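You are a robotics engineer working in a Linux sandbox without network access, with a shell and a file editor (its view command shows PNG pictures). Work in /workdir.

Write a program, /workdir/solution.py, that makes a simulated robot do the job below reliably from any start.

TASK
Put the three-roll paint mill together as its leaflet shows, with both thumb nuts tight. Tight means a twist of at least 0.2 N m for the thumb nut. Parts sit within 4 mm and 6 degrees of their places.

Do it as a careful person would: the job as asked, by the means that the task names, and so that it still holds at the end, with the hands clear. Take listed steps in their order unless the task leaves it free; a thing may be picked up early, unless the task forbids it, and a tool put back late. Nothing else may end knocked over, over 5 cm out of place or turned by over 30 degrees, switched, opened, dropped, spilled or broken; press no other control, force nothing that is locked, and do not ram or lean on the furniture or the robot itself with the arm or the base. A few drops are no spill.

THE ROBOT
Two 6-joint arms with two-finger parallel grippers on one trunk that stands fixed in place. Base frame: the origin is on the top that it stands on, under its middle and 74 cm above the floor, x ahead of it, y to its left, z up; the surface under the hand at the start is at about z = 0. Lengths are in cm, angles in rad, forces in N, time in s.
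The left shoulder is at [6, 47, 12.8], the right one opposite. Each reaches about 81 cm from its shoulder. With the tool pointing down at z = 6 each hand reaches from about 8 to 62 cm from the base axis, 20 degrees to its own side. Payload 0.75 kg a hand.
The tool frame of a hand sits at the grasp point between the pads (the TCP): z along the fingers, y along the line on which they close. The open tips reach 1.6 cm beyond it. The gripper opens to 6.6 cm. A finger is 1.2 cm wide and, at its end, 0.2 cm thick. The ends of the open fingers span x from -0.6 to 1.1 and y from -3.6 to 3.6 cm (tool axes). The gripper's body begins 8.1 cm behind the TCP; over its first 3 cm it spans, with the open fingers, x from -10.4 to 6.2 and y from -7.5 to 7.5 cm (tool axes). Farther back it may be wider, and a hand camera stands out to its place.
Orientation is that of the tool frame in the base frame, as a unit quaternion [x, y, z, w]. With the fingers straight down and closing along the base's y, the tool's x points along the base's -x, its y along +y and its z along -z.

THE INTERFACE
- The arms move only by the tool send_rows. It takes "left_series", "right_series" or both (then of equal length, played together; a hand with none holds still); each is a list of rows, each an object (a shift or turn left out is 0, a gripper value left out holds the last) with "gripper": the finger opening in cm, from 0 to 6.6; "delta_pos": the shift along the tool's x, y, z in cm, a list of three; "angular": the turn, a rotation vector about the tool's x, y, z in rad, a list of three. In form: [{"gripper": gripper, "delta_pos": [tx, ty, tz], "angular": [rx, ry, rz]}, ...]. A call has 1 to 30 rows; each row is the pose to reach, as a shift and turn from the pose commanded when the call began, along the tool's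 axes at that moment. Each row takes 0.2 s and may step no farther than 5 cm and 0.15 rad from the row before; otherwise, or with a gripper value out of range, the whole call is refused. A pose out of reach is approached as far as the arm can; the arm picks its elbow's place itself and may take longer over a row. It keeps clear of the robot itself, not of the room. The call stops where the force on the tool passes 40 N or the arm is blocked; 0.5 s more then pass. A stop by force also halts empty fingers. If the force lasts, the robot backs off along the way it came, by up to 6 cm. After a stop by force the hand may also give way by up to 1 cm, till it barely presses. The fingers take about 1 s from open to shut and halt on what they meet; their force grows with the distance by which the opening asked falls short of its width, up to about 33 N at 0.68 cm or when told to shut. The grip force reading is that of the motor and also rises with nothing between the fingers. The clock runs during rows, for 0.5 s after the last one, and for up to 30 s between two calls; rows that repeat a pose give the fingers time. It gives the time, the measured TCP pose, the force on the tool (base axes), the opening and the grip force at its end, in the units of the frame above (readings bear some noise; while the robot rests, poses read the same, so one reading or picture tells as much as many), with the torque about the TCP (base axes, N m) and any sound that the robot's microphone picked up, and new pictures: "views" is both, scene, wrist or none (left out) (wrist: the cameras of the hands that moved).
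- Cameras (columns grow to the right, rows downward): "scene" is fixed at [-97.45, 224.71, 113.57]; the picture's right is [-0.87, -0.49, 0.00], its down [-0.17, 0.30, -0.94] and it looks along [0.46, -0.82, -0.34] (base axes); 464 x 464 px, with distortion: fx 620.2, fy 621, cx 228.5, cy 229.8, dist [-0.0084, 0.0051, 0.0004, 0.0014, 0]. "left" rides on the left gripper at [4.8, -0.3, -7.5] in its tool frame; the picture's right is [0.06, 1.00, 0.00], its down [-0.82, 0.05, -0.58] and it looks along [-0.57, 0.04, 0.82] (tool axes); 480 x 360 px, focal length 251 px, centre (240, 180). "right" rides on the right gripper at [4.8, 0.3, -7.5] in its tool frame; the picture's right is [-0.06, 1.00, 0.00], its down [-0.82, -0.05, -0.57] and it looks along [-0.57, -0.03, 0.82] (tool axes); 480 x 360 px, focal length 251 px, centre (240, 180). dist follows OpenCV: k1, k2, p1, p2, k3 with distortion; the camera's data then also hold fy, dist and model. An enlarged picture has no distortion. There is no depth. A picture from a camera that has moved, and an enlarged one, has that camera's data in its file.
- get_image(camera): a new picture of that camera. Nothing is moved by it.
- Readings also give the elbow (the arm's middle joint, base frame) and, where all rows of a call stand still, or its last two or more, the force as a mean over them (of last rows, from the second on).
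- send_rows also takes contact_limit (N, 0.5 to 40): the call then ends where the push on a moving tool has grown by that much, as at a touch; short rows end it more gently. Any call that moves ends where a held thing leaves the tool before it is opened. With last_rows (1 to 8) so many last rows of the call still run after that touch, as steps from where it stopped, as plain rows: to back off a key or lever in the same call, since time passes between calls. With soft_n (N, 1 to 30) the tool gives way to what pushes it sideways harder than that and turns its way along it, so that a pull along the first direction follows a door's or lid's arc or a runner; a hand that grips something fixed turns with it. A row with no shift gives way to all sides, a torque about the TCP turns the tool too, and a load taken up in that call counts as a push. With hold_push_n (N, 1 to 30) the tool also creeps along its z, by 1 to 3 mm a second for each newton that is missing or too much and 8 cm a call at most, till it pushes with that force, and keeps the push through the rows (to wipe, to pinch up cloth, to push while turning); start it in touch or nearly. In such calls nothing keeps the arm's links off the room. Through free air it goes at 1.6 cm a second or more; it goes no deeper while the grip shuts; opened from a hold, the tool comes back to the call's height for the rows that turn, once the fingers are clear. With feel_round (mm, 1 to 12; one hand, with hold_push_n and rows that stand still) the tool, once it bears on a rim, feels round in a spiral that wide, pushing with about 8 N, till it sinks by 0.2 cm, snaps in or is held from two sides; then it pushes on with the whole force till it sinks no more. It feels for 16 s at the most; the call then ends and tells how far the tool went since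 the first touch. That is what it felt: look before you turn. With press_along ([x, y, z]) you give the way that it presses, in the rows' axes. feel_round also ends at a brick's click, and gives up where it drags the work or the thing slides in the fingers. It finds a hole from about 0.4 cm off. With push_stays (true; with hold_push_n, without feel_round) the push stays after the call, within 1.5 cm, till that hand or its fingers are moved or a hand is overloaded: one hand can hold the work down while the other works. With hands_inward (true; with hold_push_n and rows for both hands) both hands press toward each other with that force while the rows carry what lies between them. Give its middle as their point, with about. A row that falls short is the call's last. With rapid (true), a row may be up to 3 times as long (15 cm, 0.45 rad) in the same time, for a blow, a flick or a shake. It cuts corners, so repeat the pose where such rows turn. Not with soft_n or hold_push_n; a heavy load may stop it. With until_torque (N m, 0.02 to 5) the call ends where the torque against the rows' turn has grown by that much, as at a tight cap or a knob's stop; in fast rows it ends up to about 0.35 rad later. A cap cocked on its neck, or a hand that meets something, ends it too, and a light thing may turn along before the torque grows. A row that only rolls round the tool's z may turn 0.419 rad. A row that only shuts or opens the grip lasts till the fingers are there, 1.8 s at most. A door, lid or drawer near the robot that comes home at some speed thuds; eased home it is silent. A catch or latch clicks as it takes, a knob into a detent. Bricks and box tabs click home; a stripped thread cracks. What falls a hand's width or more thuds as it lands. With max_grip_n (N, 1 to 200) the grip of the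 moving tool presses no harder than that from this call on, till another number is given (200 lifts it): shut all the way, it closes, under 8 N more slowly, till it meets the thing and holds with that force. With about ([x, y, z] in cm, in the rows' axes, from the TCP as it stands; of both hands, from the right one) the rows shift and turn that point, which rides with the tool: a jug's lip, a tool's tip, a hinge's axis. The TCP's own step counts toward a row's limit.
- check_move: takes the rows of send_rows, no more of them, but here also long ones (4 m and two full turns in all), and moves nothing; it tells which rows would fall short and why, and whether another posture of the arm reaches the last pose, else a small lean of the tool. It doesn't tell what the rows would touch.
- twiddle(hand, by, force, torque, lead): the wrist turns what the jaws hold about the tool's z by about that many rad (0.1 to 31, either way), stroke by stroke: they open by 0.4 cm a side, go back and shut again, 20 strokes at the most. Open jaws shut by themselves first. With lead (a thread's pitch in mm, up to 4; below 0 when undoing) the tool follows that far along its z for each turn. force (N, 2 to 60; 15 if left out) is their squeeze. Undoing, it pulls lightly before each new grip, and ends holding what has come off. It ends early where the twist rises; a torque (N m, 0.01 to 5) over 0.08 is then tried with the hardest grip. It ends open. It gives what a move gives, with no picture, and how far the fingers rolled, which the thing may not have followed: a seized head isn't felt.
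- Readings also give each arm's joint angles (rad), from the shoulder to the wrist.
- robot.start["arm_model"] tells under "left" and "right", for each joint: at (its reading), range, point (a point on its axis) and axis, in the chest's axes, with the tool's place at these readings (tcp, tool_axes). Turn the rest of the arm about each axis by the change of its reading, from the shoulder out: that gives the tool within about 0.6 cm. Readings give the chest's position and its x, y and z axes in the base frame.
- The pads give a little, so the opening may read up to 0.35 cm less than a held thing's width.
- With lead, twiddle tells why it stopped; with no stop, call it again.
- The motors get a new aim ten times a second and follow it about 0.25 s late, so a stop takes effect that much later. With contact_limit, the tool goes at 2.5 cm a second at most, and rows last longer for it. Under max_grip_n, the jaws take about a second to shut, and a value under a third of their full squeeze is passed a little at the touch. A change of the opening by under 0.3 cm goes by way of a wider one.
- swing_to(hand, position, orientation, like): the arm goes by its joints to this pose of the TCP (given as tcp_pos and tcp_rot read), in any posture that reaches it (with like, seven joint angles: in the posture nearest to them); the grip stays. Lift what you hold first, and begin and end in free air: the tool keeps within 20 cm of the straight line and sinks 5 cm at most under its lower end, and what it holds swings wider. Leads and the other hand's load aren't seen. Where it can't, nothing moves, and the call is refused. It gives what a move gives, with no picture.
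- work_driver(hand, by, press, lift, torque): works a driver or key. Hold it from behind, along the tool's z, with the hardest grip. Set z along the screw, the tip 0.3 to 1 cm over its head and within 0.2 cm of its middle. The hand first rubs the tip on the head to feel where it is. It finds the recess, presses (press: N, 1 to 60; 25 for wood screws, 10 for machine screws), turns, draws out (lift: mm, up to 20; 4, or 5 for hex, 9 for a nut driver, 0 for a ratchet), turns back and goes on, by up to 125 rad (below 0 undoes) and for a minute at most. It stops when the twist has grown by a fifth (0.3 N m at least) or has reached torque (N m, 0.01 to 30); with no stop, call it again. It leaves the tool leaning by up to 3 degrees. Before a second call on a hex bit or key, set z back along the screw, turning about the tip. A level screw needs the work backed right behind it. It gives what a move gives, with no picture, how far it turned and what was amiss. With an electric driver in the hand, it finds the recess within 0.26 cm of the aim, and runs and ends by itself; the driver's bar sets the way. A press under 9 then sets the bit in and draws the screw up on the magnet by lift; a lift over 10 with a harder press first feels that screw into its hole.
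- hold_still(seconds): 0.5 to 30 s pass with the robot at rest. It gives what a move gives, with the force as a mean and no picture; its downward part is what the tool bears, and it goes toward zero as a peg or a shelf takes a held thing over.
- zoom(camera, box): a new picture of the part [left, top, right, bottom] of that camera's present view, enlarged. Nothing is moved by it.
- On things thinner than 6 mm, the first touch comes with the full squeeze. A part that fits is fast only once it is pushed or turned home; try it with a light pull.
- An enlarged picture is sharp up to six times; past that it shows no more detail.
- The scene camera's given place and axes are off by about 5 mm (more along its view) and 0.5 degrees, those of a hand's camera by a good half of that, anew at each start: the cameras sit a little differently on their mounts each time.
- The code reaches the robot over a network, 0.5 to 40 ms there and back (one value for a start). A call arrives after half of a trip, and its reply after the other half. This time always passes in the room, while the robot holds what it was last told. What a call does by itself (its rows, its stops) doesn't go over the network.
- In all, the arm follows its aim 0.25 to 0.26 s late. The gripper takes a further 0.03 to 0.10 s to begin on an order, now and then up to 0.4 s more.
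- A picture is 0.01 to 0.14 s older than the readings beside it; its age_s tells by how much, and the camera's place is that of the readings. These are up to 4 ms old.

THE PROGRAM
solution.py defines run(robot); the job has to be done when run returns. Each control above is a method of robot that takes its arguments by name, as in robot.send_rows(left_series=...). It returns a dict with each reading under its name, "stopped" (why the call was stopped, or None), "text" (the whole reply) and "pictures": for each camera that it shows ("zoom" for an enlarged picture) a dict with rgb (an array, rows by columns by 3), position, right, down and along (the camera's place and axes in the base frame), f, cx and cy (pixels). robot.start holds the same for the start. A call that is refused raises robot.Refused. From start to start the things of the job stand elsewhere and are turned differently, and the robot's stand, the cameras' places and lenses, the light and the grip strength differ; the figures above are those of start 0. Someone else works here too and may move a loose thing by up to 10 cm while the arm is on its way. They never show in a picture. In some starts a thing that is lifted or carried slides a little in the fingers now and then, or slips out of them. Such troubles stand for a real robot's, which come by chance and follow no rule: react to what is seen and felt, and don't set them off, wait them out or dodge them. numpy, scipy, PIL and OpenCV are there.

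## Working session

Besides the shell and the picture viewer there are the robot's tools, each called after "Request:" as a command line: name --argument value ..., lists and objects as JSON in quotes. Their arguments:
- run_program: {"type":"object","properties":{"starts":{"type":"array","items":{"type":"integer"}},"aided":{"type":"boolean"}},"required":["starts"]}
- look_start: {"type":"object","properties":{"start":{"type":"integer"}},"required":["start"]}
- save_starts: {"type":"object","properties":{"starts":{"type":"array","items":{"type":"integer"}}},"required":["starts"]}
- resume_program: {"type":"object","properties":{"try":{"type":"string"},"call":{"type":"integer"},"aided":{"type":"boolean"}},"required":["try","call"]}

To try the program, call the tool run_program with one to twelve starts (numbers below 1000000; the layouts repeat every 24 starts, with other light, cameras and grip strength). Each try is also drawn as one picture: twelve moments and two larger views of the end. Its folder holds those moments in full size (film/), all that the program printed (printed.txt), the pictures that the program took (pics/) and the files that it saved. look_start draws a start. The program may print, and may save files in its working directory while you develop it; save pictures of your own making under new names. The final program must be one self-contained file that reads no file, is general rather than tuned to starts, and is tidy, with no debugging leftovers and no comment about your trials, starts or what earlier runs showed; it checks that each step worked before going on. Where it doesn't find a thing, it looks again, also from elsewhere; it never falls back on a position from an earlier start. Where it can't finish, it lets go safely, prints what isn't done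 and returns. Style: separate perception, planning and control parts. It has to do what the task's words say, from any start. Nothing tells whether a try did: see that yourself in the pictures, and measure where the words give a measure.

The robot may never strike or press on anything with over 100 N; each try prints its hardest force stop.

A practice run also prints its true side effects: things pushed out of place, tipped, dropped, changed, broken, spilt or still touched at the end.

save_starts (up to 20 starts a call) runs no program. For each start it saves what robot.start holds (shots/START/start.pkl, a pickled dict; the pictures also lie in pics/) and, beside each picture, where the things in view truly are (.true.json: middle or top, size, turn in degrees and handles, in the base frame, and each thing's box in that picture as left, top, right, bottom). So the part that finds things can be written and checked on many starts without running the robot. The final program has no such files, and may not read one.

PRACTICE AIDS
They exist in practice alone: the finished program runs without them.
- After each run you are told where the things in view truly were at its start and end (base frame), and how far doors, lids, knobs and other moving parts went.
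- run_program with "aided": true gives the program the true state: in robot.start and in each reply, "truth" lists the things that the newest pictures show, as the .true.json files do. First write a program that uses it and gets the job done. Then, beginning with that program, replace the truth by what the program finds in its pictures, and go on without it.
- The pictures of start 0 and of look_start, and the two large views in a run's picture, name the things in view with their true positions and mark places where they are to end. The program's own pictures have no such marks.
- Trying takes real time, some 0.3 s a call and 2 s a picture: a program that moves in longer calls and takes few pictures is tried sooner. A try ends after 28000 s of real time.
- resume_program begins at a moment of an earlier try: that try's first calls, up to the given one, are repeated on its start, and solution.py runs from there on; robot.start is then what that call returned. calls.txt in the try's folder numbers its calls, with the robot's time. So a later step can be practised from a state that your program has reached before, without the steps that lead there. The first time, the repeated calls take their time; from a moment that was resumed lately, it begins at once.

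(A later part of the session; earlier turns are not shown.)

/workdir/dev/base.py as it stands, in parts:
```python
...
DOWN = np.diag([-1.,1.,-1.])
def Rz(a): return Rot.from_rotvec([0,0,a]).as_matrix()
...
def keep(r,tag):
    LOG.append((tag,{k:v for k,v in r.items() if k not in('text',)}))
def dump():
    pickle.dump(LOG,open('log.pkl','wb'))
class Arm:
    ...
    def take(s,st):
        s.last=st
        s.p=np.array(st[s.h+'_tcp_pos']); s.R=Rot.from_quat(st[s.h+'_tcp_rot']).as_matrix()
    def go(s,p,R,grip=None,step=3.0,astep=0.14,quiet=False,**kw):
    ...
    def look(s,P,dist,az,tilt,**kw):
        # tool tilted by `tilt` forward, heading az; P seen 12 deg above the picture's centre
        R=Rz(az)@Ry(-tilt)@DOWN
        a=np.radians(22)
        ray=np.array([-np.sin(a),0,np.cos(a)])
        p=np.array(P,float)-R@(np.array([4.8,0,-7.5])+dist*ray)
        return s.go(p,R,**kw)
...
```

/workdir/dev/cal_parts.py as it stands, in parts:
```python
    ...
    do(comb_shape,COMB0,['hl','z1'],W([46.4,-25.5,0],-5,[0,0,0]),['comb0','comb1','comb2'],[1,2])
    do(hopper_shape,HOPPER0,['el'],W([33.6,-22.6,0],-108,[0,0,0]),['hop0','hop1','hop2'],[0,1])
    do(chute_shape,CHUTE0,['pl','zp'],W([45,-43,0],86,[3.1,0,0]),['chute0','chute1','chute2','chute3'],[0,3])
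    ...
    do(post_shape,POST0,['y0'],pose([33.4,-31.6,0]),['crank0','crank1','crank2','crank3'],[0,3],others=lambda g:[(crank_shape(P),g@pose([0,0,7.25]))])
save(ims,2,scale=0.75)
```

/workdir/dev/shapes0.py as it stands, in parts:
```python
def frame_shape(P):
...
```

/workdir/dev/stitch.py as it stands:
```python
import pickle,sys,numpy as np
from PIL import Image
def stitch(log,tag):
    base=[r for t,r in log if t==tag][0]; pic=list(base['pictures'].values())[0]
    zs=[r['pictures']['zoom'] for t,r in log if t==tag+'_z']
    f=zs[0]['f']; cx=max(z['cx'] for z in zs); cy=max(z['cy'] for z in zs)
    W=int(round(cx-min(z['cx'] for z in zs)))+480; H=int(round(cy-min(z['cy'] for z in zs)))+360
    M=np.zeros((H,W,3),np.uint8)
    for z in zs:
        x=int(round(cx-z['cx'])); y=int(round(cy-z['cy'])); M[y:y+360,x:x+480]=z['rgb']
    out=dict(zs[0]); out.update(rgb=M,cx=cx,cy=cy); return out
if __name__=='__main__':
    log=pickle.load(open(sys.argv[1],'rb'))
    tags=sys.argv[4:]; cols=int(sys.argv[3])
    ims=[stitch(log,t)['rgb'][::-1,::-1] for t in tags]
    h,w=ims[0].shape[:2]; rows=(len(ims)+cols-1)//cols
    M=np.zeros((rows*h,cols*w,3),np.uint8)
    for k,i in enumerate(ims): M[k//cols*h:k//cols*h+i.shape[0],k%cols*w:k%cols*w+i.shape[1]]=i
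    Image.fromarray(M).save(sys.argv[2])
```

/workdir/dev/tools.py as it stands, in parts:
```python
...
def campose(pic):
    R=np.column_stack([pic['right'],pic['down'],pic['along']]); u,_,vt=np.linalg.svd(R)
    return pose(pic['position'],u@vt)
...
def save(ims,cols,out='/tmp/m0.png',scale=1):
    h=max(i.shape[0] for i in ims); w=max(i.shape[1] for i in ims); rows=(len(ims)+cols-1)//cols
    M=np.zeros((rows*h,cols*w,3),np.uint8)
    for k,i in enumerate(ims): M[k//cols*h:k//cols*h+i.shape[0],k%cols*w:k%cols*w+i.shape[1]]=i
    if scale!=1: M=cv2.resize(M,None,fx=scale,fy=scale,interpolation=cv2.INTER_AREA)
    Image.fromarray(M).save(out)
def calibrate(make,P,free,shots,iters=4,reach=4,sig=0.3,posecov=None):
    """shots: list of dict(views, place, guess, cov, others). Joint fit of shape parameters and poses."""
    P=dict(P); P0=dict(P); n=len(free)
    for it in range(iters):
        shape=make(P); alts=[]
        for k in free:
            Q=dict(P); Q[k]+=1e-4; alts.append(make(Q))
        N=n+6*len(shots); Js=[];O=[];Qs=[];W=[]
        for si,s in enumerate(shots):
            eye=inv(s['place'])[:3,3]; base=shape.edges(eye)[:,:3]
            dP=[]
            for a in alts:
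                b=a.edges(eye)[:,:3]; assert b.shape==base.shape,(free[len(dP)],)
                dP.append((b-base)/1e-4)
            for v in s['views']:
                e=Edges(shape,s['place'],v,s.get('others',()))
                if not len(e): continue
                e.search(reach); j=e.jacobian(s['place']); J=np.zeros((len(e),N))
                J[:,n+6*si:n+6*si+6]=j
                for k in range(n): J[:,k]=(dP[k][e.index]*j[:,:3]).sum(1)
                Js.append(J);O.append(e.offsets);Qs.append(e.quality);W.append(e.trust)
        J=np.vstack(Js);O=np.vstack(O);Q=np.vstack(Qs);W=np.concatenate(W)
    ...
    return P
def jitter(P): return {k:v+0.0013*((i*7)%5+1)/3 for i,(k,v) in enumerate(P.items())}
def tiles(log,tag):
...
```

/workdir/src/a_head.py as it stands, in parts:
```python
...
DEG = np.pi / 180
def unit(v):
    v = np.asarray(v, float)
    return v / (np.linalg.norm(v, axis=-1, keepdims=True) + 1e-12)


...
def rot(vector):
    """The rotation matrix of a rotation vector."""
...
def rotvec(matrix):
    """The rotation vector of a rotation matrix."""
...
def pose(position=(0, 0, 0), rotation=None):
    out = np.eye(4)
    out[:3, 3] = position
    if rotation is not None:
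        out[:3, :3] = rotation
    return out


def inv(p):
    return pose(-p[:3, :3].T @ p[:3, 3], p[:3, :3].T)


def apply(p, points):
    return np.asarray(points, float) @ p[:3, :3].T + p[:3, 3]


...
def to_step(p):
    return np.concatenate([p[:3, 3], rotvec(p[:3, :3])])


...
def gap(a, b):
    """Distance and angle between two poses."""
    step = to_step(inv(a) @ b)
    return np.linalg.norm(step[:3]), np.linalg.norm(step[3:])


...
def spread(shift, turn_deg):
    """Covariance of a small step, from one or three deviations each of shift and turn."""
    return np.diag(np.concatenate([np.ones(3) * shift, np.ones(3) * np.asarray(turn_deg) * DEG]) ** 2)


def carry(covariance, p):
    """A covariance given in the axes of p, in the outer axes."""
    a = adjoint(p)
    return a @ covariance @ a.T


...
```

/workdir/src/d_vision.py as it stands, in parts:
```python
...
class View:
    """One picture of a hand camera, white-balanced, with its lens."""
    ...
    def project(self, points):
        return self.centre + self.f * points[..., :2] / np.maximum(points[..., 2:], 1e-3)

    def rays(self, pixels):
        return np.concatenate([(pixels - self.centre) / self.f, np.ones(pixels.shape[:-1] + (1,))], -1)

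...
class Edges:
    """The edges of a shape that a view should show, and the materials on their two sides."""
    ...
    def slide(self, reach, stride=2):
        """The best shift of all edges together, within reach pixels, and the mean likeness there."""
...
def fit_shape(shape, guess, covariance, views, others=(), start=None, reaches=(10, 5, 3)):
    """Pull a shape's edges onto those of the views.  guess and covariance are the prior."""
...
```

View /tmp/m0.png

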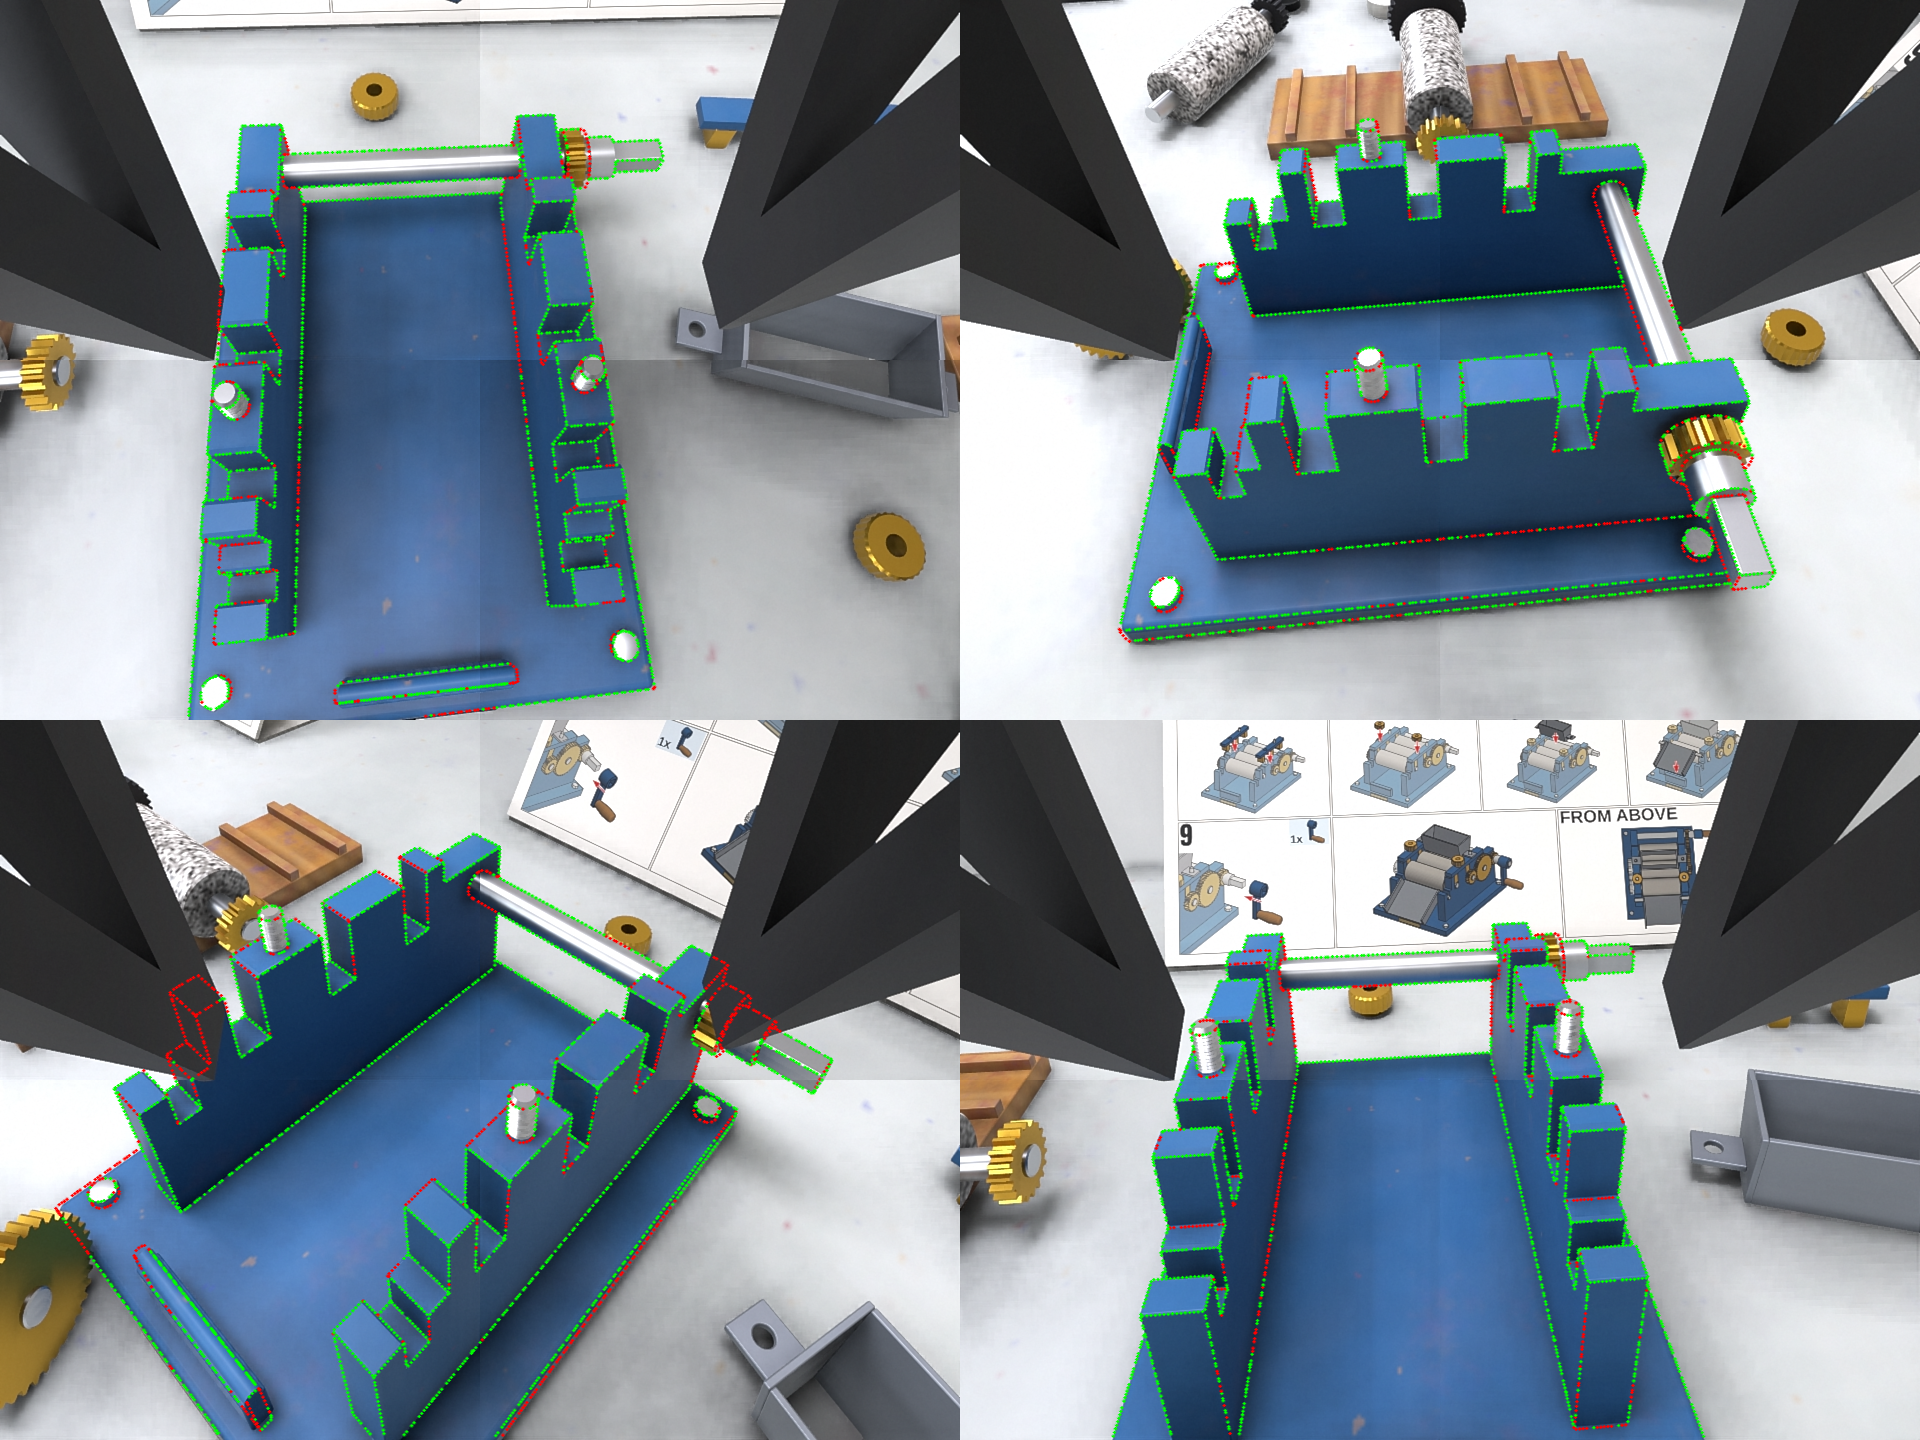

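```bash
cd /workdir && sed -i 's/Q\[k\]+=1e-4/Q[k]+=1e-7/; s/(b-base)\/1e-4/(b-base)\/1e-7/; s/v+0.0013\*((i\*7)%5+1)\/3/v+0.002*np.sin(i*i+1.0)/' dev/tools.py && sed -i "s/do(hopper_shape,HOPPER0,\['el'\]/do(hopper_shape,dict(HOPPER0,e0=1.1,e1=1.4,hl=4.4),['el','t','h']/; s/scale=0.75/scale=0.6/; s/save(ims,2/save(ims,3/" dev/cal_parts.py && python3 dev/cal_parts.py a && cp /tmp/m0.png /tmp/m1.png && python3 dev/cal_parts.py b && python3 -c "
from PIL import Image; import numpy as np
Image.fromarray(np.vstack([np.array(Image.open('/tmp/m1.png')),np.array(Image.open('/tmp/m0.png'))])).save('/tmp/m0.png')"
```

```text
comb0 [20 -2] 0.69 0.81; comb1 [  4 -22] 0.69 0.44; comb2 [-12  12] 0.69 0.71; 
inl 0.71 hw=0.802(2) z0=1.839(3) pitch=4.110(4) tw=0.570(3) ty=0.797(4) zp=3.636(10) rp=0.302(5) xp=2.265(9) rh=0.481(4) xh=-2.058(7)
hop0 [ 20 -10] 0.6 0.25; hop1 [-6 14] 0.69 0.43; hop2 [  0 -22] 0.69 0.65; 
inl 0.52 hl=4.282(4) w0=1.454(4) w1=2.292(3) ew=0.891(4) e0=1.144(11) e1=1.407(5) rh=0.402(3) yh=5.610(6)
chute0 [12  4] 0.78 0.65; chute1 [10  0] 0.71 0.54; chute2 [-12   4] 0.7 0.6; chute3 [ -2 -18] 0.58 0.67; 
inl 0.67 x0=-6.865(17) x1=0.799(5) hw=4.237(7) z0=0.179(8) z1=0.454(7) xw=0.426(6) wi=4.236(7) zw=2.049(9) rp=0.379(3)
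two0 [12  0] 0.61 0.39; two1 [-6 14] 0.68 0.44; two2 [  4 -14] 0.71 0.64; 
inl 0.49 hl=4.613(8) ge=7.799(14) rs=0.599(4) g0=6.822(12) g1=7.648(14) big=2.696(10) small=1.477(13)
blk0 [16  6] 0.71 0.41; blk1 [ -4 -24] 0.8 0.65; 
inl 0.64 hl=4.499(9) ge=7.685(15) se=6.523(20) rs=0.607(4) g0=6.696(20) g1=7.517(19) small=1.420(13)
crank0 [22 -4] 0.75 0.68; crank1 [ 20 -14] 0.75 0.48; crank2 [-14   6] 0.7 0.66; crank3 [-10 -20] 0.47 0.69; 
inl 0.59 hl=1.996(9) aw=0.597(5) a0=-0.882(12) a1=-0.213(12) az=-4.973(45) h1=-4.694(22) hr=0.767(7) hz=-4.426(31) sq=0.449(5)
crank0 [24 -2] 0.79 0.76; crank1 [ 24 -16] 0.63 0.66; crank2 [-16   6] 0.7 0.48; crank3 [-10 -18] 0.49 0.81; 
inl 0.70 w=0.888(7) y1=1.376(11) bz=0.772(13) h=8.751(67) bw=1.984(15) b0=-1.194(11) b1=1.987(16)
```

View /tmp/m0.png

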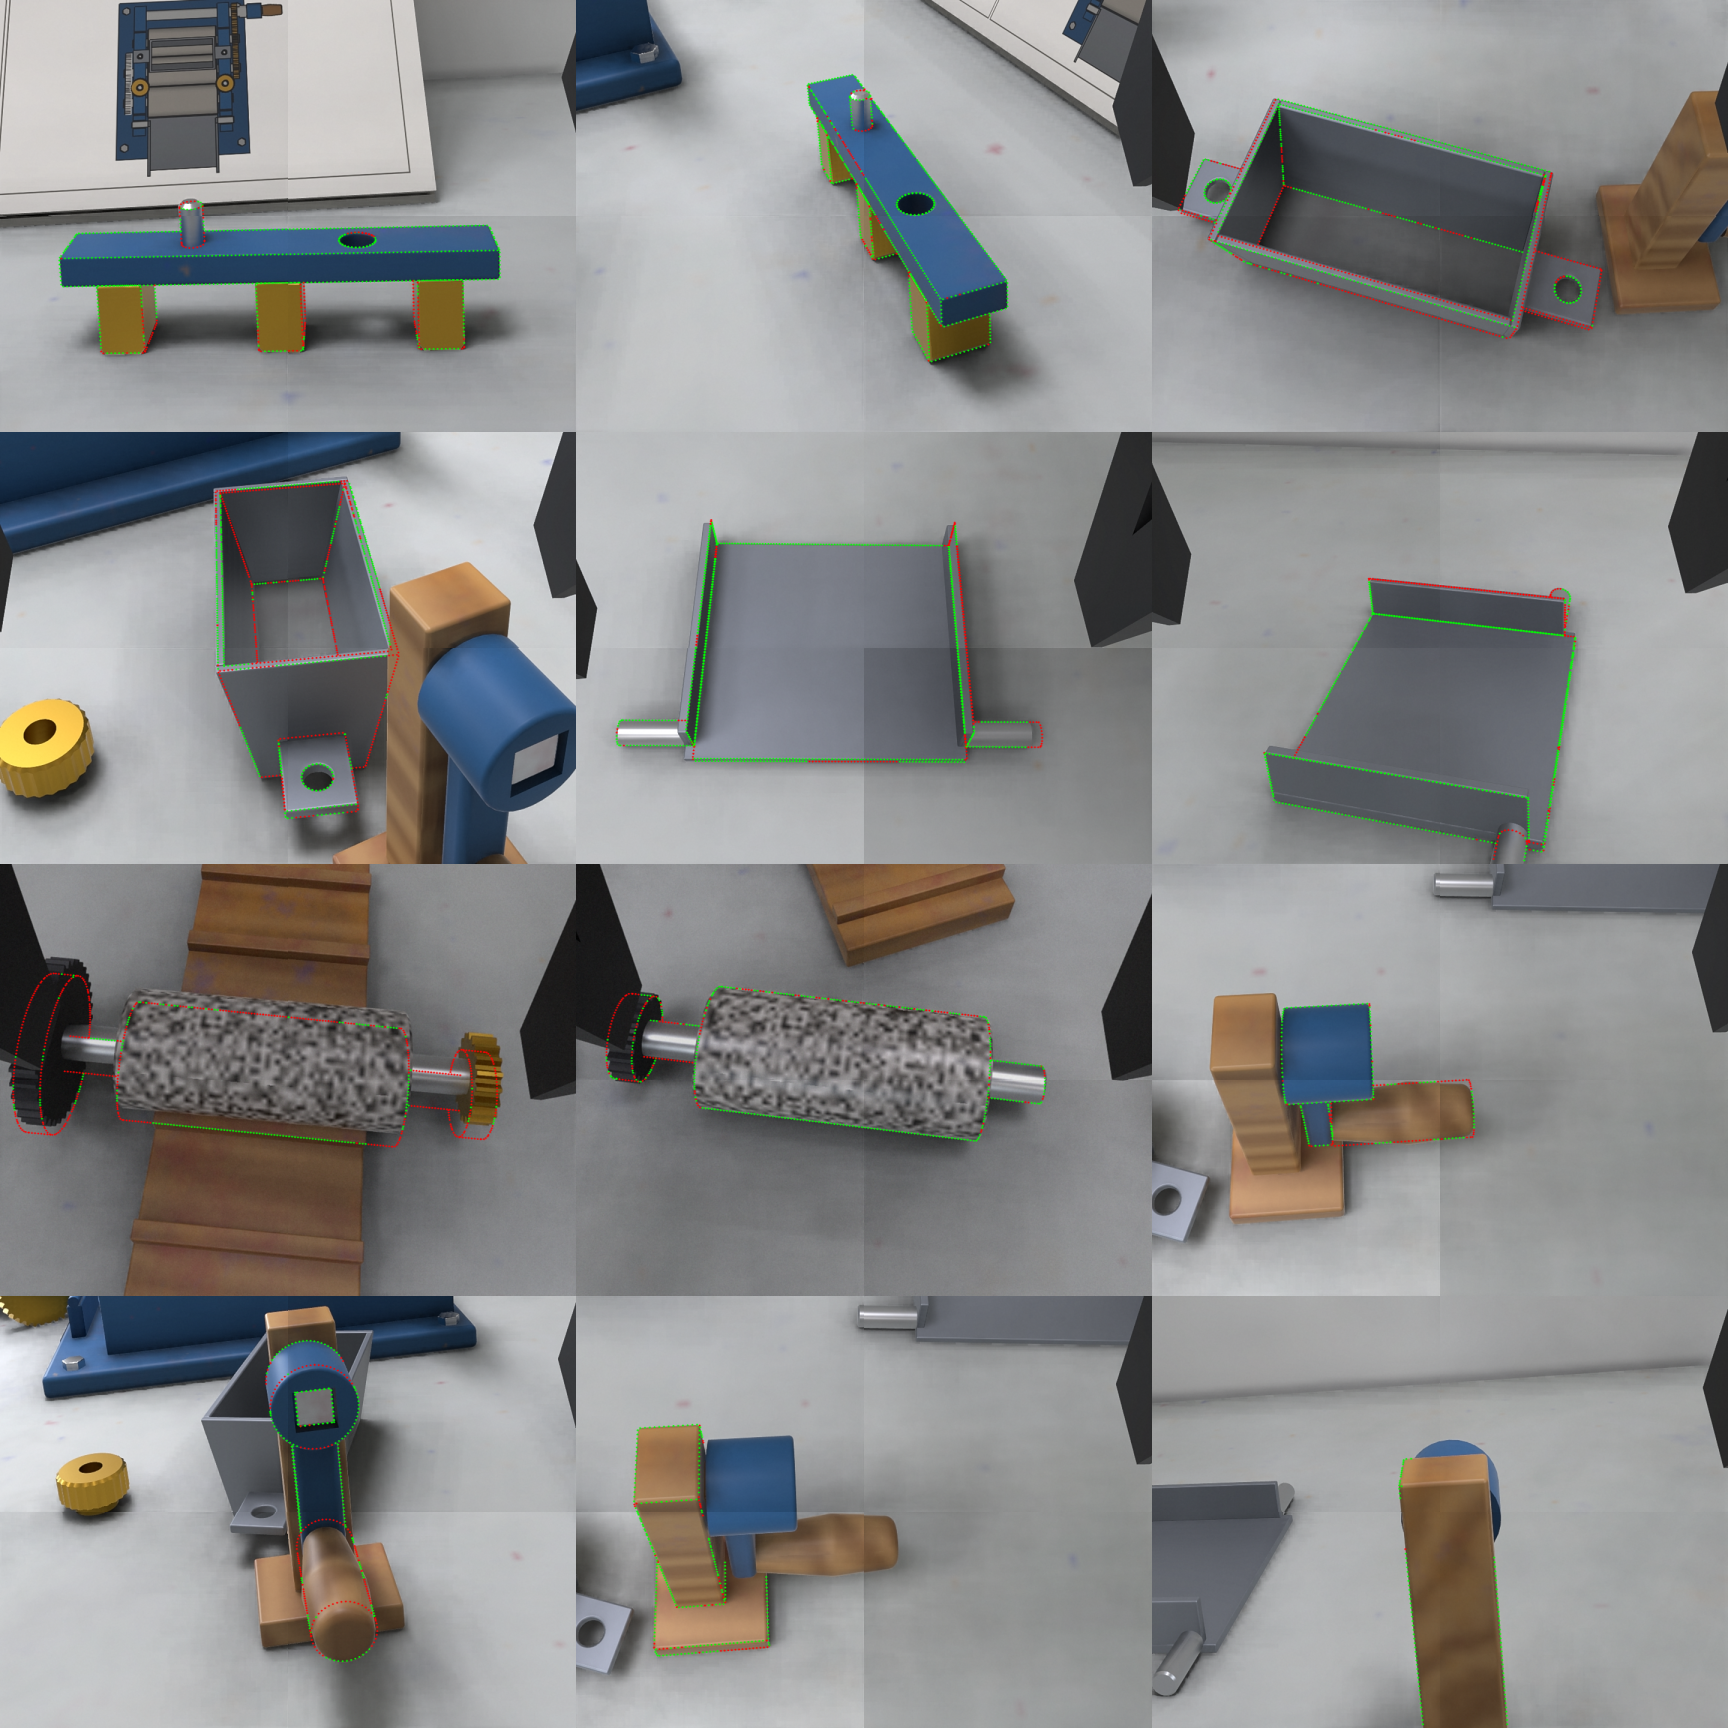

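```bash
cd /workdir
cat > dev/e1.py <<'EOF'
def run(robot):
    L=Arm(robot,'left'); R=Arm(robot,'right')
    rng=np.random.default_rng(1)
    C=np.array([33,-4,6.])
    def snap(A,tag):
        for k in range(2):
            pic=dict(robot.get_image(camera=A.h)) if k==0 else dict(robot.zoom(camera=A.h,box=[120,0,360,180]))
            pic['arm']={k:v for k,v in A.last.items() if k not in('pictures','text','truth')}; keep(pic,tag+('_z' if k else ''))
    keep(robot.start,'start')
    L.go([30,35,26],DOWN)
    for A,sg in ((R,1),(L,-1)):
        n=0
        P=[(0.9,0.2,30),(0.9,0.2,22),(0.9,0.6,30),(0.0,0.1,26),(-0.6,0.1,28),(1.6,0.1,26),(2.4,0.1,26),(1.6,0.6,28),(0.2,0.6,28),(0.9,0.1,40)]
        for az,tilt,dist in P:
            A.look(C,dist,sg*az,tilt); snap(A,f'{A.h}{n}'); n+=1
        A.look(C,28,sg*0.9,0.2); p0=A.p.copy(); R0=A.R.copy()
        for d,w in (([0,0,4],0),([0,0,-3],0),([3,-3*sg,0],0.3),([-3,3*sg,0],-0.3)):
            A.go(p0+d,Rz(w)@R0,quiet=True); A.go(p0,R0); snap(A,f'{A.h}{n}'); n+=1
        for g in (4.0,1.6,0.0):
            A.go(p0+[0,0,3],R0,grip=g); A.take(robot.hold_still(seconds=1.0)); snap(A,f'{A.h}_g{g}')
        A.go([30,-35*sg,26],DOWN,grip=6.6)
    dump()
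EOF
cat dev/base.py dev/e1.py > solution.py
```

```text
(no output)
```

Request:
run_program --starts '[0,8]' --aided true

```text
start 0: the program ran to its end; ended at 82 s after 121 calls; force stops 0; side effects: none; picture: runs/007_start0/film.png
truly, at the start (base frame, cm): two-gear roll middle [34.9, 17.5, 3.4], turned -90.0 degrees; brass-gear roll middle [16.3, 6.5, 2.3], turned -59.0 degrees; black-gear roll middle [20.3, 23.2, 2.0], turned -116.0 degrees; bearing comb middle [14.8, -24.5, 1.9], turned -96.0 degrees; bearing comb middle [46.4, -25.5, 1.9], turned -5.0 degrees; steel hopper middle [33.6, -22.6, 2.0], turned -108.0 degrees; steel apron chute middle [45.0, -43.0, 0.9], turned 86.0 degrees; roll mill crank middle [33.4, -34.0, 5.1], turned 90.0 degrees; thumb nut middle [49.7, -2.7, 0.8], turned 137.0 degrees; thumb nut middle [25.7, -23.3, 0.8], turned 88.0 degrees; piston middle [32.4, 32.5, 4.1], turned -90.0 degrees; palm knob middle [23.9, 34.0, 1.2], turned 90.0 degrees; steel barrel middle [33.4, 40.5, 3.1], turned -90.0 degrees; leaflet middle [64.8, -10.5, 13.3], turned -90.0 degrees; brass screw cap middle [24.4, 41.0, 0.8], turned 90.0 degrees
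truly, at the end (base frame, cm): two-gear roll middle [34.9, 17.5, 3.4], turned -90.0 degrees; brass-gear roll middle [16.3, 6.5, 2.3], turned -59.0 degrees; black-gear roll middle [20.3, 23.2, 2.0], turned -116.0 degrees; bearing comb middle [14.8, -24.5, 1.9], turned -96.0 degrees; bearing comb middle [46.4, -25.5, 1.9], turned -5.0 degrees; steel hopper middle [33.6, -22.6, 2.0], turned -108.0 degrees; steel apron chute middle [45.0, -43.0, 0.9], turned 86.0 degrees; roll mill crank middle [33.4, -34.0, 5.1], turned 90.0 degrees; thumb nut middle [49.7, -2.7, 0.8], turned 137.0 degrees; thumb nut middle [25.7, -23.3, 0.8], turned 88.0 degrees; steel barrel middle [33.4, 40.5, 3.1], turned -90.0 degrees; piston middle [32.4, 32.5, 4.1], turned -90.0 degrees; palm knob middle [23.9, 34.0, 1.2], turned 90.0 degrees; brass screw cap middle [24.4, 41.0, 0.8], turned 90.0 degrees; leaflet middle [59.8, 53.0, 13.3], turned -90.0 degrees; brass nozzle middle [23.9, 69.2, 2.9], turned -90.0 degrees
eas [ 27.27 -11.07  23.11] rot err [0.05 0.25 0.3 ] t 24.3
right cmd [ 27.27 -11.07  23.11] meas [ 27.43 -10.88  23.57] rot err [ 0.15 -0.31 -0.02] t 26.1
right cmd [ 27.27 -11.07  23.11] meas [ 27.13 -11.12  22.31] rot err [-0.72  0.67  0.11] t 28.0
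right cmd [ 27.27 -11.07  23.11] meas [ 27.17 -11.57  23.37] rot err [ 0.2  -0.17  0.15] t 30.2
right cmd [ 27.27 -11.07  23.11] meas [ 27.16 -10.57  22.78] rot err [-0.47  0.06 -0.69] t 32.5
right cmd [ 27.27 -11.07  26.11] meas [ 27.14 -11.26  25.57] rot err [-0.78  0.49  0.35] t 33.4
right cmd [ 27.27 -11.07  26.11] meas [ 27.27 -11.13  26.07] rot err [ 0.39 -0.08  0.27] t 36.1
right cmd [ 27.27 -11.07  26.11] meas [ 27.28 -11.18  26.5 ] rot err [ 0.4  -0.07  0.17] t 38.9
right cmd [ 30. -35.  26.] meas [ 30.03 -34.75  26.05] rot err [ 1.03 -0.23  0.34] t 42.5
left cmd [26.57  4.1  24.63] meas [26.29  4.62 24.44] rot err [0.63 0.22 0.41] t 45.2
left cmd [29.31  0.65 17.96] meas [28.98  0.53 18.03] rot err [ 0.33 -0.07 -0.51] t 46.4
left cmd [22.57  9.15 19.13] meas [23.12  8.77 18.89] rot err [-0.25  0.04  0.26] t 47.7
left cmd [26.43 -4.   22.03] meas [25.79 -3.44 21.9 ] rot err [-0.2  -1.15 -2.88] t 49.8
left cmd [26.81 -8.24 23.8 ] meas [25.9  -3.6  22.12] rot err [ -0.54  -1.88 -36.15] t 50.6
left cmd [33.19  2.57 22.03] meas [33.21  2.73 21.17] rot err [1.21 1.07 0.73] t 53.5
left cmd [37.85  0.44 22.03] meas [35.44  1.68 22.74] rot err [-0.94 -0.51 22.36] t 54.9
left cmd [33.44 11.11 18.02] meas [33.42 11.31 17.16] rot err [ 1.01  1.1  -0.2 ] t 56.6
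left cmd [18.18 -1.   18.02] meas [18.43 -0.83 18.39] rot err [-0.21 -1.05  0.14] t 59.4
left cmd [24.86  6.25 34.42] meas [24.81  6.07 34.66] rot err [-0.45 -0.03  0.42] t 61.5
left cmd [27.25  3.24 22.96] meas [27.16  2.95 22.21] rot err [ 0.58  0.71 -0.5 ] t 63.2
left cmd [27.16  2.95 22.21] meas [27.23  2.86 22.7 ] rot err [-0.26 -0.27 -0.05] t 65.0
left cmd [27.16  2.95 22.21] meas [27.02  3.16 21.46] rot err [0.9  0.59 0.26] t 66.8
left cmd [27.16  2.95 22.21] meas [27.42  3.59 22.77] rot err [-0.18 -0.11  1.39] t 69.1
left cmd [27.16  2.95 22.21] meas [26.93  2.31 21.53] rot err [ 0.27  0.32 -1.3 ] t 71.4
left cmd [27.16  2.95 25.21] meas [26.97  3.08 24.74] rot err [ 0.93  0.31 -0.08] t 72.8
left cmd [27.16  2.95 25.21] meas [27.14  3.01 25.23] rot err [ 0.08 -0.03  0.37] t 75.5
left cmd [27.16  2.95 25.21] meas [27.19  3.02 25.41] rot err [-0.08 -0.07  0.47] t 77.8
left cmd [30. 35. 26.] meas [30.41 34.93 26.  ] rot err [-1.83 -0.46 -0.11] t 82.0

start 8: the program ran to its end; ended at 83 s after 121 calls; force stops 0; side effects: none; picture: runs/007_start8/film.png
truly, at the start (base frame, cm): two-gear roll middle [34.9, 17.5, 3.4], turned -90.0 degrees; brass-gear roll middle [23.4, 11.1, 2.3], turned 122.0 degrees; black-gear roll middle [46.2, 23.1, 2.0], turned -4.0 degrees; bearing comb middle [29.1, -24.7, 1.9], turned -166.0 degrees; bearing comb middle [19.1, -26.7, 1.9], turned 144.0 degrees; steel hopper middle [47.3, -13.4, 2.0], turned 89.0 degrees; steel apron chute middle [42.6, -32.6, 0.9], turned -69.0 degrees; roll mill crank middle [33.4, -34.0, 5.1], turned 90.0 degrees; thumb nut middle [43.6, -46.7, 0.8], turned 133.0 degrees; thumb nut middle [35.7, -17.0, 0.8], turned -3.0 degrees; steel barrel middle [33.4, 40.5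, 3.1], turned -90.0 degrees; leaflet middle [59.8, 53.0, 13.3], turned -90.0 degrees; piston middle [32.4, 32.5, 4.1], turned -90.0 degrees; brass screw cap middle [24.4, 41.0, 0.8], turned 90.0 degrees; palm knob middle [23.9, 34.0, 1.2], turned 90.0 degrees; tube socket middle [40.9, 72.0, 2.1], turned -90.0 degrees
truly, at the end (base frame, cm): two-gear roll middle [34.9, 17.5, 3.4], turned -90.0 degrees; brass-gear roll middle [23.4, 11.1, 2.3], turned 122.0 degrees; black-gear roll middle [46.2, 23.1, 2.0], turned -4.0 degrees; bearing comb middle [29.1, -24.7, 1.9], turned -166.0 degrees; bearing comb middle [19.1, -26.7, 1.9], turned 144.0 degrees; steel hopper middle [47.3, -13.4, 2.0], turned 89.0 degrees; steel apron chute middle [42.6, -32.6, 0.9], turned -69.0 degrees; roll mill crank middle [33.4, -34.0, 5.1], turned 90.0 degrees; thumb nut middle [43.6, -46.7, 0.8], turned 133.0 degrees; thumb nut middle [35.7, -17.0, 0.8], turned -3.0 degrees; steel barrel middle [33.4, 40.5, 3.1], turned -90.0 degrees; piston middle [32.4, 32.5, 4.1], turned -90.0 degrees; palm knob middle [23.9, 34.0, 1.2], turned 90.0 degrees; brass screw cap middle [24.4, 41.0, 0.8], turned 90.0 degrees; leaflet middle [59.8, 53.0, 13.3], turned -90.0 degrees; brass nozzle middle [23.9, 69.2, 2.9], turned -90.0 degrees
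 [ 27.1  -10.83  23.35] rot err [-0.01  0.34  0.46] t 24.6
right cmd [ 27.1  -10.83  23.35] meas [ 27.27 -10.71  23.9 ] rot err [ 0.49 -0.28  0.26] t 26.4
right cmd [ 27.1  -10.83  23.35] meas [ 27.04 -11.02  22.68] rot err [-0.65  0.6  -0.3 ] t 28.1
right cmd [ 27.1  -10.83  23.35] meas [ 27.01 -11.46  23.32] rot err [-0.64  0.18  0.44] t 30.4
right cmd [ 27.1  -10.83  23.35] meas [ 27.16 -10.19  23.13] rot err [-0.13  0.09 -0.41] t 32.6
right cmd [ 27.1  -10.83  26.35] meas [ 26.69 -11.1   25.73] rot err [-0.59  0.35  0.3 ] t 33.6
right cmd [ 27.1  -10.83  26.35] meas [ 27.06 -10.95  26.68] rot err [ 0.34 -0.21  0.11] t 36.4
right cmd [ 27.1  -10.83  26.35] meas [ 27.1  -10.91  26.92] rot err [ 0.59 -0.49  0.25] t 39.1
right cmd [ 30. -35.  26.] meas [ 30.24 -34.74  26.02] rot err [0.69 0.34 0.  ] t 43.0
left cmd [26.57  4.1  24.63] meas [26.36  4.27 24.21] rot err [ 0.97 -0.32  0.84] t 45.7
left cmd [29.31  0.65 17.96] meas [29.01  0.44 18.07] rot err [ 0.14 -0.23 -0.61] t 46.9
left cmd [22.57  9.15 19.13] meas [23.21  8.85 18.71] rot err [-0.02  0.45  0.15] t 48.2
left cmd [26.43 -4.   22.03] meas [25.65 -3.31 22.45] rot err [-0.43 -1.72 -2.89] t 50.4
left cmd [26.81 -8.24 23.8 ] meas [25.63 -3.36 22.52] rot err [ -0.11  -1.62 -36.7 ] t 51.2
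left cmd [33.19  2.57 22.03] meas [33.4   2.71 21.36] rot err [0.47 0.68 0.91] t 54.2
left cmd [37.85  0.44 22.03] meas [35.5   1.55 22.21] rot err [-0.34 -0.16 22.27] t 55.5
left cmd [33.44 11.11 18.02] meas [33.6  11.01 17.41] rot err [ 0.41  0.58 -0.54] t 57.3
left cmd [18.18 -1.   18.02] meas [18.52 -0.52 18.39] rot err [-0.32 -1.04  0.1 ] t 60.0
left cmd [24.86  6.25 34.42] meas [24.78  5.93 34.62] rot err [-0.45 -0.02  0.53] t 62.0
left cmd [27.25  3.24 22.96] meas [26.91  3.18 22.37] rot err [ 0.88  0.82 -0.49] t 63.5
left cmd [26.91  3.18 22.37] meas [27.02  3.03 22.51] rot err [-0.2  -0.17 -0.15] t 65.5
left cmd [26.91  3.18 22.37] meas [26.96  3.27 21.83] rot err [0.56 0.12 0.18] t 67.3
left cmd [26.91  3.18 22.37] meas [27.27  3.88 23.02] rot err [-0.53 -0.59  1.25] t 69.6
left cmd [26.91  3.18 22.37] meas [26.73  2.49 21.66] rot err [ 0.59  0.16 -1.37] t 71.9
left cmd [26.91  3.18 25.37] meas [26.62  3.41 24.89] rot err [ 0.52  0.26 -0.09] t 72.8
left cmd [26.91  3.18 25.37] meas [26.97  3.37 25.98] rot err [-0.48 -0.13  0.34] t 75.6
left cmd [26.91  3.18 25.37] meas [27.08  3.29 25.92] rot err [-0.58 -0.34  0.35] t 78.4
left cmd [30. 35. 26.] meas [30.05 34.58 25.9 ] rot err [-0.69  0.11 -0.34] t 82.6
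```

```bash
cd /workdir && cat > dev/cal_kin0.py <<'EOF'
for f in ('src/a_head.py','src/b_solids.py','src/d_vision.py','dev/shapes0.py','dev/tools.py'): exec(open('/workdir/'+f).read())
P=pickle.load(open('dev/frameP.pkl','rb')); shape=frame_shape(P)
W=pose([33.0,-3.9,0.0])
out={}
for st in (0,8):
    log=pickle.load(open(f'runs/007_start{st}/log.pkl','rb')); D=dict(log)
    for hand in ('right','left'):
        for tag in [f'{hand}{n}' for n in range(14)]:
            r=D[tag]; pic=r['pictures'][hand]; C=campose(pic); g=inv(C)@W; cov=carry(spread(0.6,3),inv(g))
            v=View(pic); vz=View(D[tag+'_z']['pictures']['zoom']); best=None
            for roll in (-3,0,3):
                s0=pose(rotation=rot(Z*roll*DEG))@g
                sh,sc=Edges(shape,s0,v,spacing=8).slide(30)
                c=v.project(apply(s0,shape.centre)); a,b=unit(v.rays(c)),unit(v.rays(c+sh))
                s0=pose(rotation=rot(np.cross(a,b)))@s0
                f=fit_shape(shape,g,cov,[v],start=s0,reaches=(8,5,3))
                if best is None or f.score>best.score: best=f
            f1=best; f=fit_shape(shape,g,cov,[v,vz],start=best.place,reaches=(4,3))
            Ct=W@inv(f.place); a=r['arm']
            out[st,tag]=dict(q=np.array(a[hand+'_joint angles']),tcp=pose(a[hand+'_tcp_pos'],Rotation.from_quat(a[hand+'_tcp_rot']).as_matrix()),C=C,place=f.place,cov=f.covariance,score=f.score,model=D['start']['arm_model'][hand],chest=(D['start']['chest position'],D['start']['chest axes']))
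            if st==0: print(tag,'%.2f'%f.score,(Ct[:3,3]-C[:3,3]).round(2),np.degrees(rotvec(Ct[:3,:3]@C[:3,:3].T)).round(2),'1v2',np.round(gap(f1.place,f.place),3), to_step(inv(out[st,tag]['tcp'])@C)[:3].round(2))
pickle.dump(out,open('dev/kin0.pkl','wb'))
D=dict(pickle.load(open(f'runs/007_start0/log.pkl','rb')))
save([D[t]['pictures'][t.split('_')[0].rstrip('0123456789')]['rgb'] for t in ('right12','right_g4.0','right_g1.6','right_g0.0','left12','left_g1.6')],3)
print([D[t]['arm']['right_grip_width'] for t in ('right12','right_g4.0','right_g1.6','right_g0.0')], list(D['right12'].keys()), list(D['right12']['arm'].keys()))
EOF
python3 dev/cal_kin0.py
```

```text
right0 0.79 [ 0.11 -0.03  0.25] [-2.66 -0.12 -1.4 ] 1v2 [0.069 0.005] [ 4.74  0.31 -7.52]
right1 0.72 [ 0.08 -0.08  0.1 ] [-2.52 -0.16 -0.85] 1v2 [0.044 0.001] [ 4.72  0.3  -7.57]
right2 0.75 [ 0.17 -0.19  0.11] [-2.08  0.14 -0.51] 1v2 [0.038 0.002] [ 4.71  0.31 -7.54]
right3 0.76 [-0.01 -0.05 -0.02] [-2.1  -0.82 -1.58] 1v2 [0.009 0.001] [ 4.75  0.34 -7.57]
right4 0.79 [-0.19 -0.17 -0.44] [-2.22 -0.53 -2.43] 1v2 [0.028 0.001] [ 4.76  0.33 -7.58]
right5 0.76 [0.05 0.09 0.22] [-3.07  0.08 -1.19] 1v2 [0.043 0.004] [ 4.72  0.24 -7.56]
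right6 0.70 [-0.05  0.09  0.01] [-3.02  0.18 -1.59] 1v2 [0.036 0.003] [ 4.72  0.26 -7.55]
right7 0.76 [-0.03  0.03 -0.03] [-2.69  1.75  1.03] 1v2 [0.029 0.003] [ 4.74  0.25 -7.54]
right8 0.84 [ 0.12 -0.03  0.22] [-0.45 -1.58 -1.2 ] 1v2 [0.011 0.   ] [ 4.74  0.32 -7.55]
right9 0.83 [ 0.13 -0.01  0.25] [-2.55 -0.15 -2.03] 1v2 [0.087 0.004] [ 4.74  0.3  -7.57]
right10 0.79 [ 0.11 -0.06  0.16] [-2.55 -0.13 -1.26] 1v2 [0.046 0.003] [ 4.71  0.31 -7.56]
right11 0.75 [ 0.12 -0.04  0.18] [-2.67 -0.17 -1.17] 1v2 [0.062 0.004] [ 4.75  0.31 -7.56]
right12 0.77 [ 0.1  -0.03  0.2 ] [-2.67 -0.1  -1.19] 1v2 [0.065 0.004] [ 4.72  0.3  -7.54]
right13 0.77 [ 0.11 -0.07  0.13] [-2.52 -0.2  -1.25] 1v2 [0.035 0.002] [ 4.71  0.3  -7.57]
left0 0.76 [-0.51 -0.42 -0.27] [-1.24  1.94  0.66] 1v2 [0.041 0.003] [ 4.82 -0.3  -7.55]
left1 0.71 [-0.45 -0.33 -0.33] [-1.38  1.91  0.94] 1v2 [0.012 0.001] [ 4.81 -0.25 -7.51]
left2 0.73 [-0.62 -0.36 -0.05] [-1.13  2.16  1.36] 1v2 [0.048 0.001] [ 4.81 -0.27 -7.55]
left3 0.78 [-0.26 -0.11  0.87] [-3.55  1.09 -0.11] 1v2 [0.045 0.002] [ 4.81 -0.21 -7.51]
left4 0.77 [-0.29 -0.07 -0.28] [-1.3   1.9  -0.08] 1v2 [0.019 0.002] [ 4.77 -0.21 -7.54]
left5 0.74 [-0.62 -0.36 -0.42] [-1.45  1.53  0.65] 1v2 [0.041 0.004] [ 4.83 -0.32 -7.54]
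left6 0.75 [-0.69 -0.29  0.26] [-3.02  0.25  0.14] 1v2 [0.014 0.002] [ 4.83 -0.33 -7.56]
left7 0.80 [-0.47 -0.27  0.1 ] [-1.68  0.96  2.22] 1v2 [0.042 0.002] [ 4.81 -0.32 -7.56]
left8 0.79 [-0.58 -0.09 -0.38] [-0.47  2.5   0.77] 1v2 [0.049 0.004] [ 4.77 -0.23 -7.57]
left9 0.81 [-0.4  -0.36 -0.25] [-1.11  1.62 -0.47] 1v2 [0.062 0.003] [ 4.81 -0.28 -7.5 ]
left10 0.76 [-0.5  -0.4  -0.26] [-1.34  1.91  0.71] 1v2 [0.022 0.001] [ 4.8  -0.26 -7.51]
left11 0.70 [-0.49 -0.41 -0.32] [-1.29  1.88  0.81] 1v2 [0.032 0.002] [ 4.84 -0.26 -7.57]
left12 0.73 [-0.5  -0.4  -0.28] [-1.33  1.88  0.71] 1v2 [0.033 0.003] [ 4.83 -0.28 -7.53]
left13 0.76 [-0.53 -0.39 -0.31] [-1.35  1.92  0.73] 1v2 [0.015 0.002] [ 4.8  -0.28 -7.52]
[6.59, 4.0, 1.58, 0.0] ['stopped', 'taken', 'truth', 'pictures', 'arm'] ['stopped', 'time', 'left_tcp_pos', 'left_tcp_rot', 'left_wrist_force', 'left_wrist_torque', 'left_grip_width', 'left_gripper_force', 'left_joint angles', 'left_elbow', 'right_tcp_pos', 'right_tcp_rot', 'right_wrist_force', 'right_wrist_torque', 'right_grip_width', 'right_gripper_force', 'right_joint angles', 'right_elbow', "right joints allow a turn about the tool's z of", 'chest position', 'chest axes']
```

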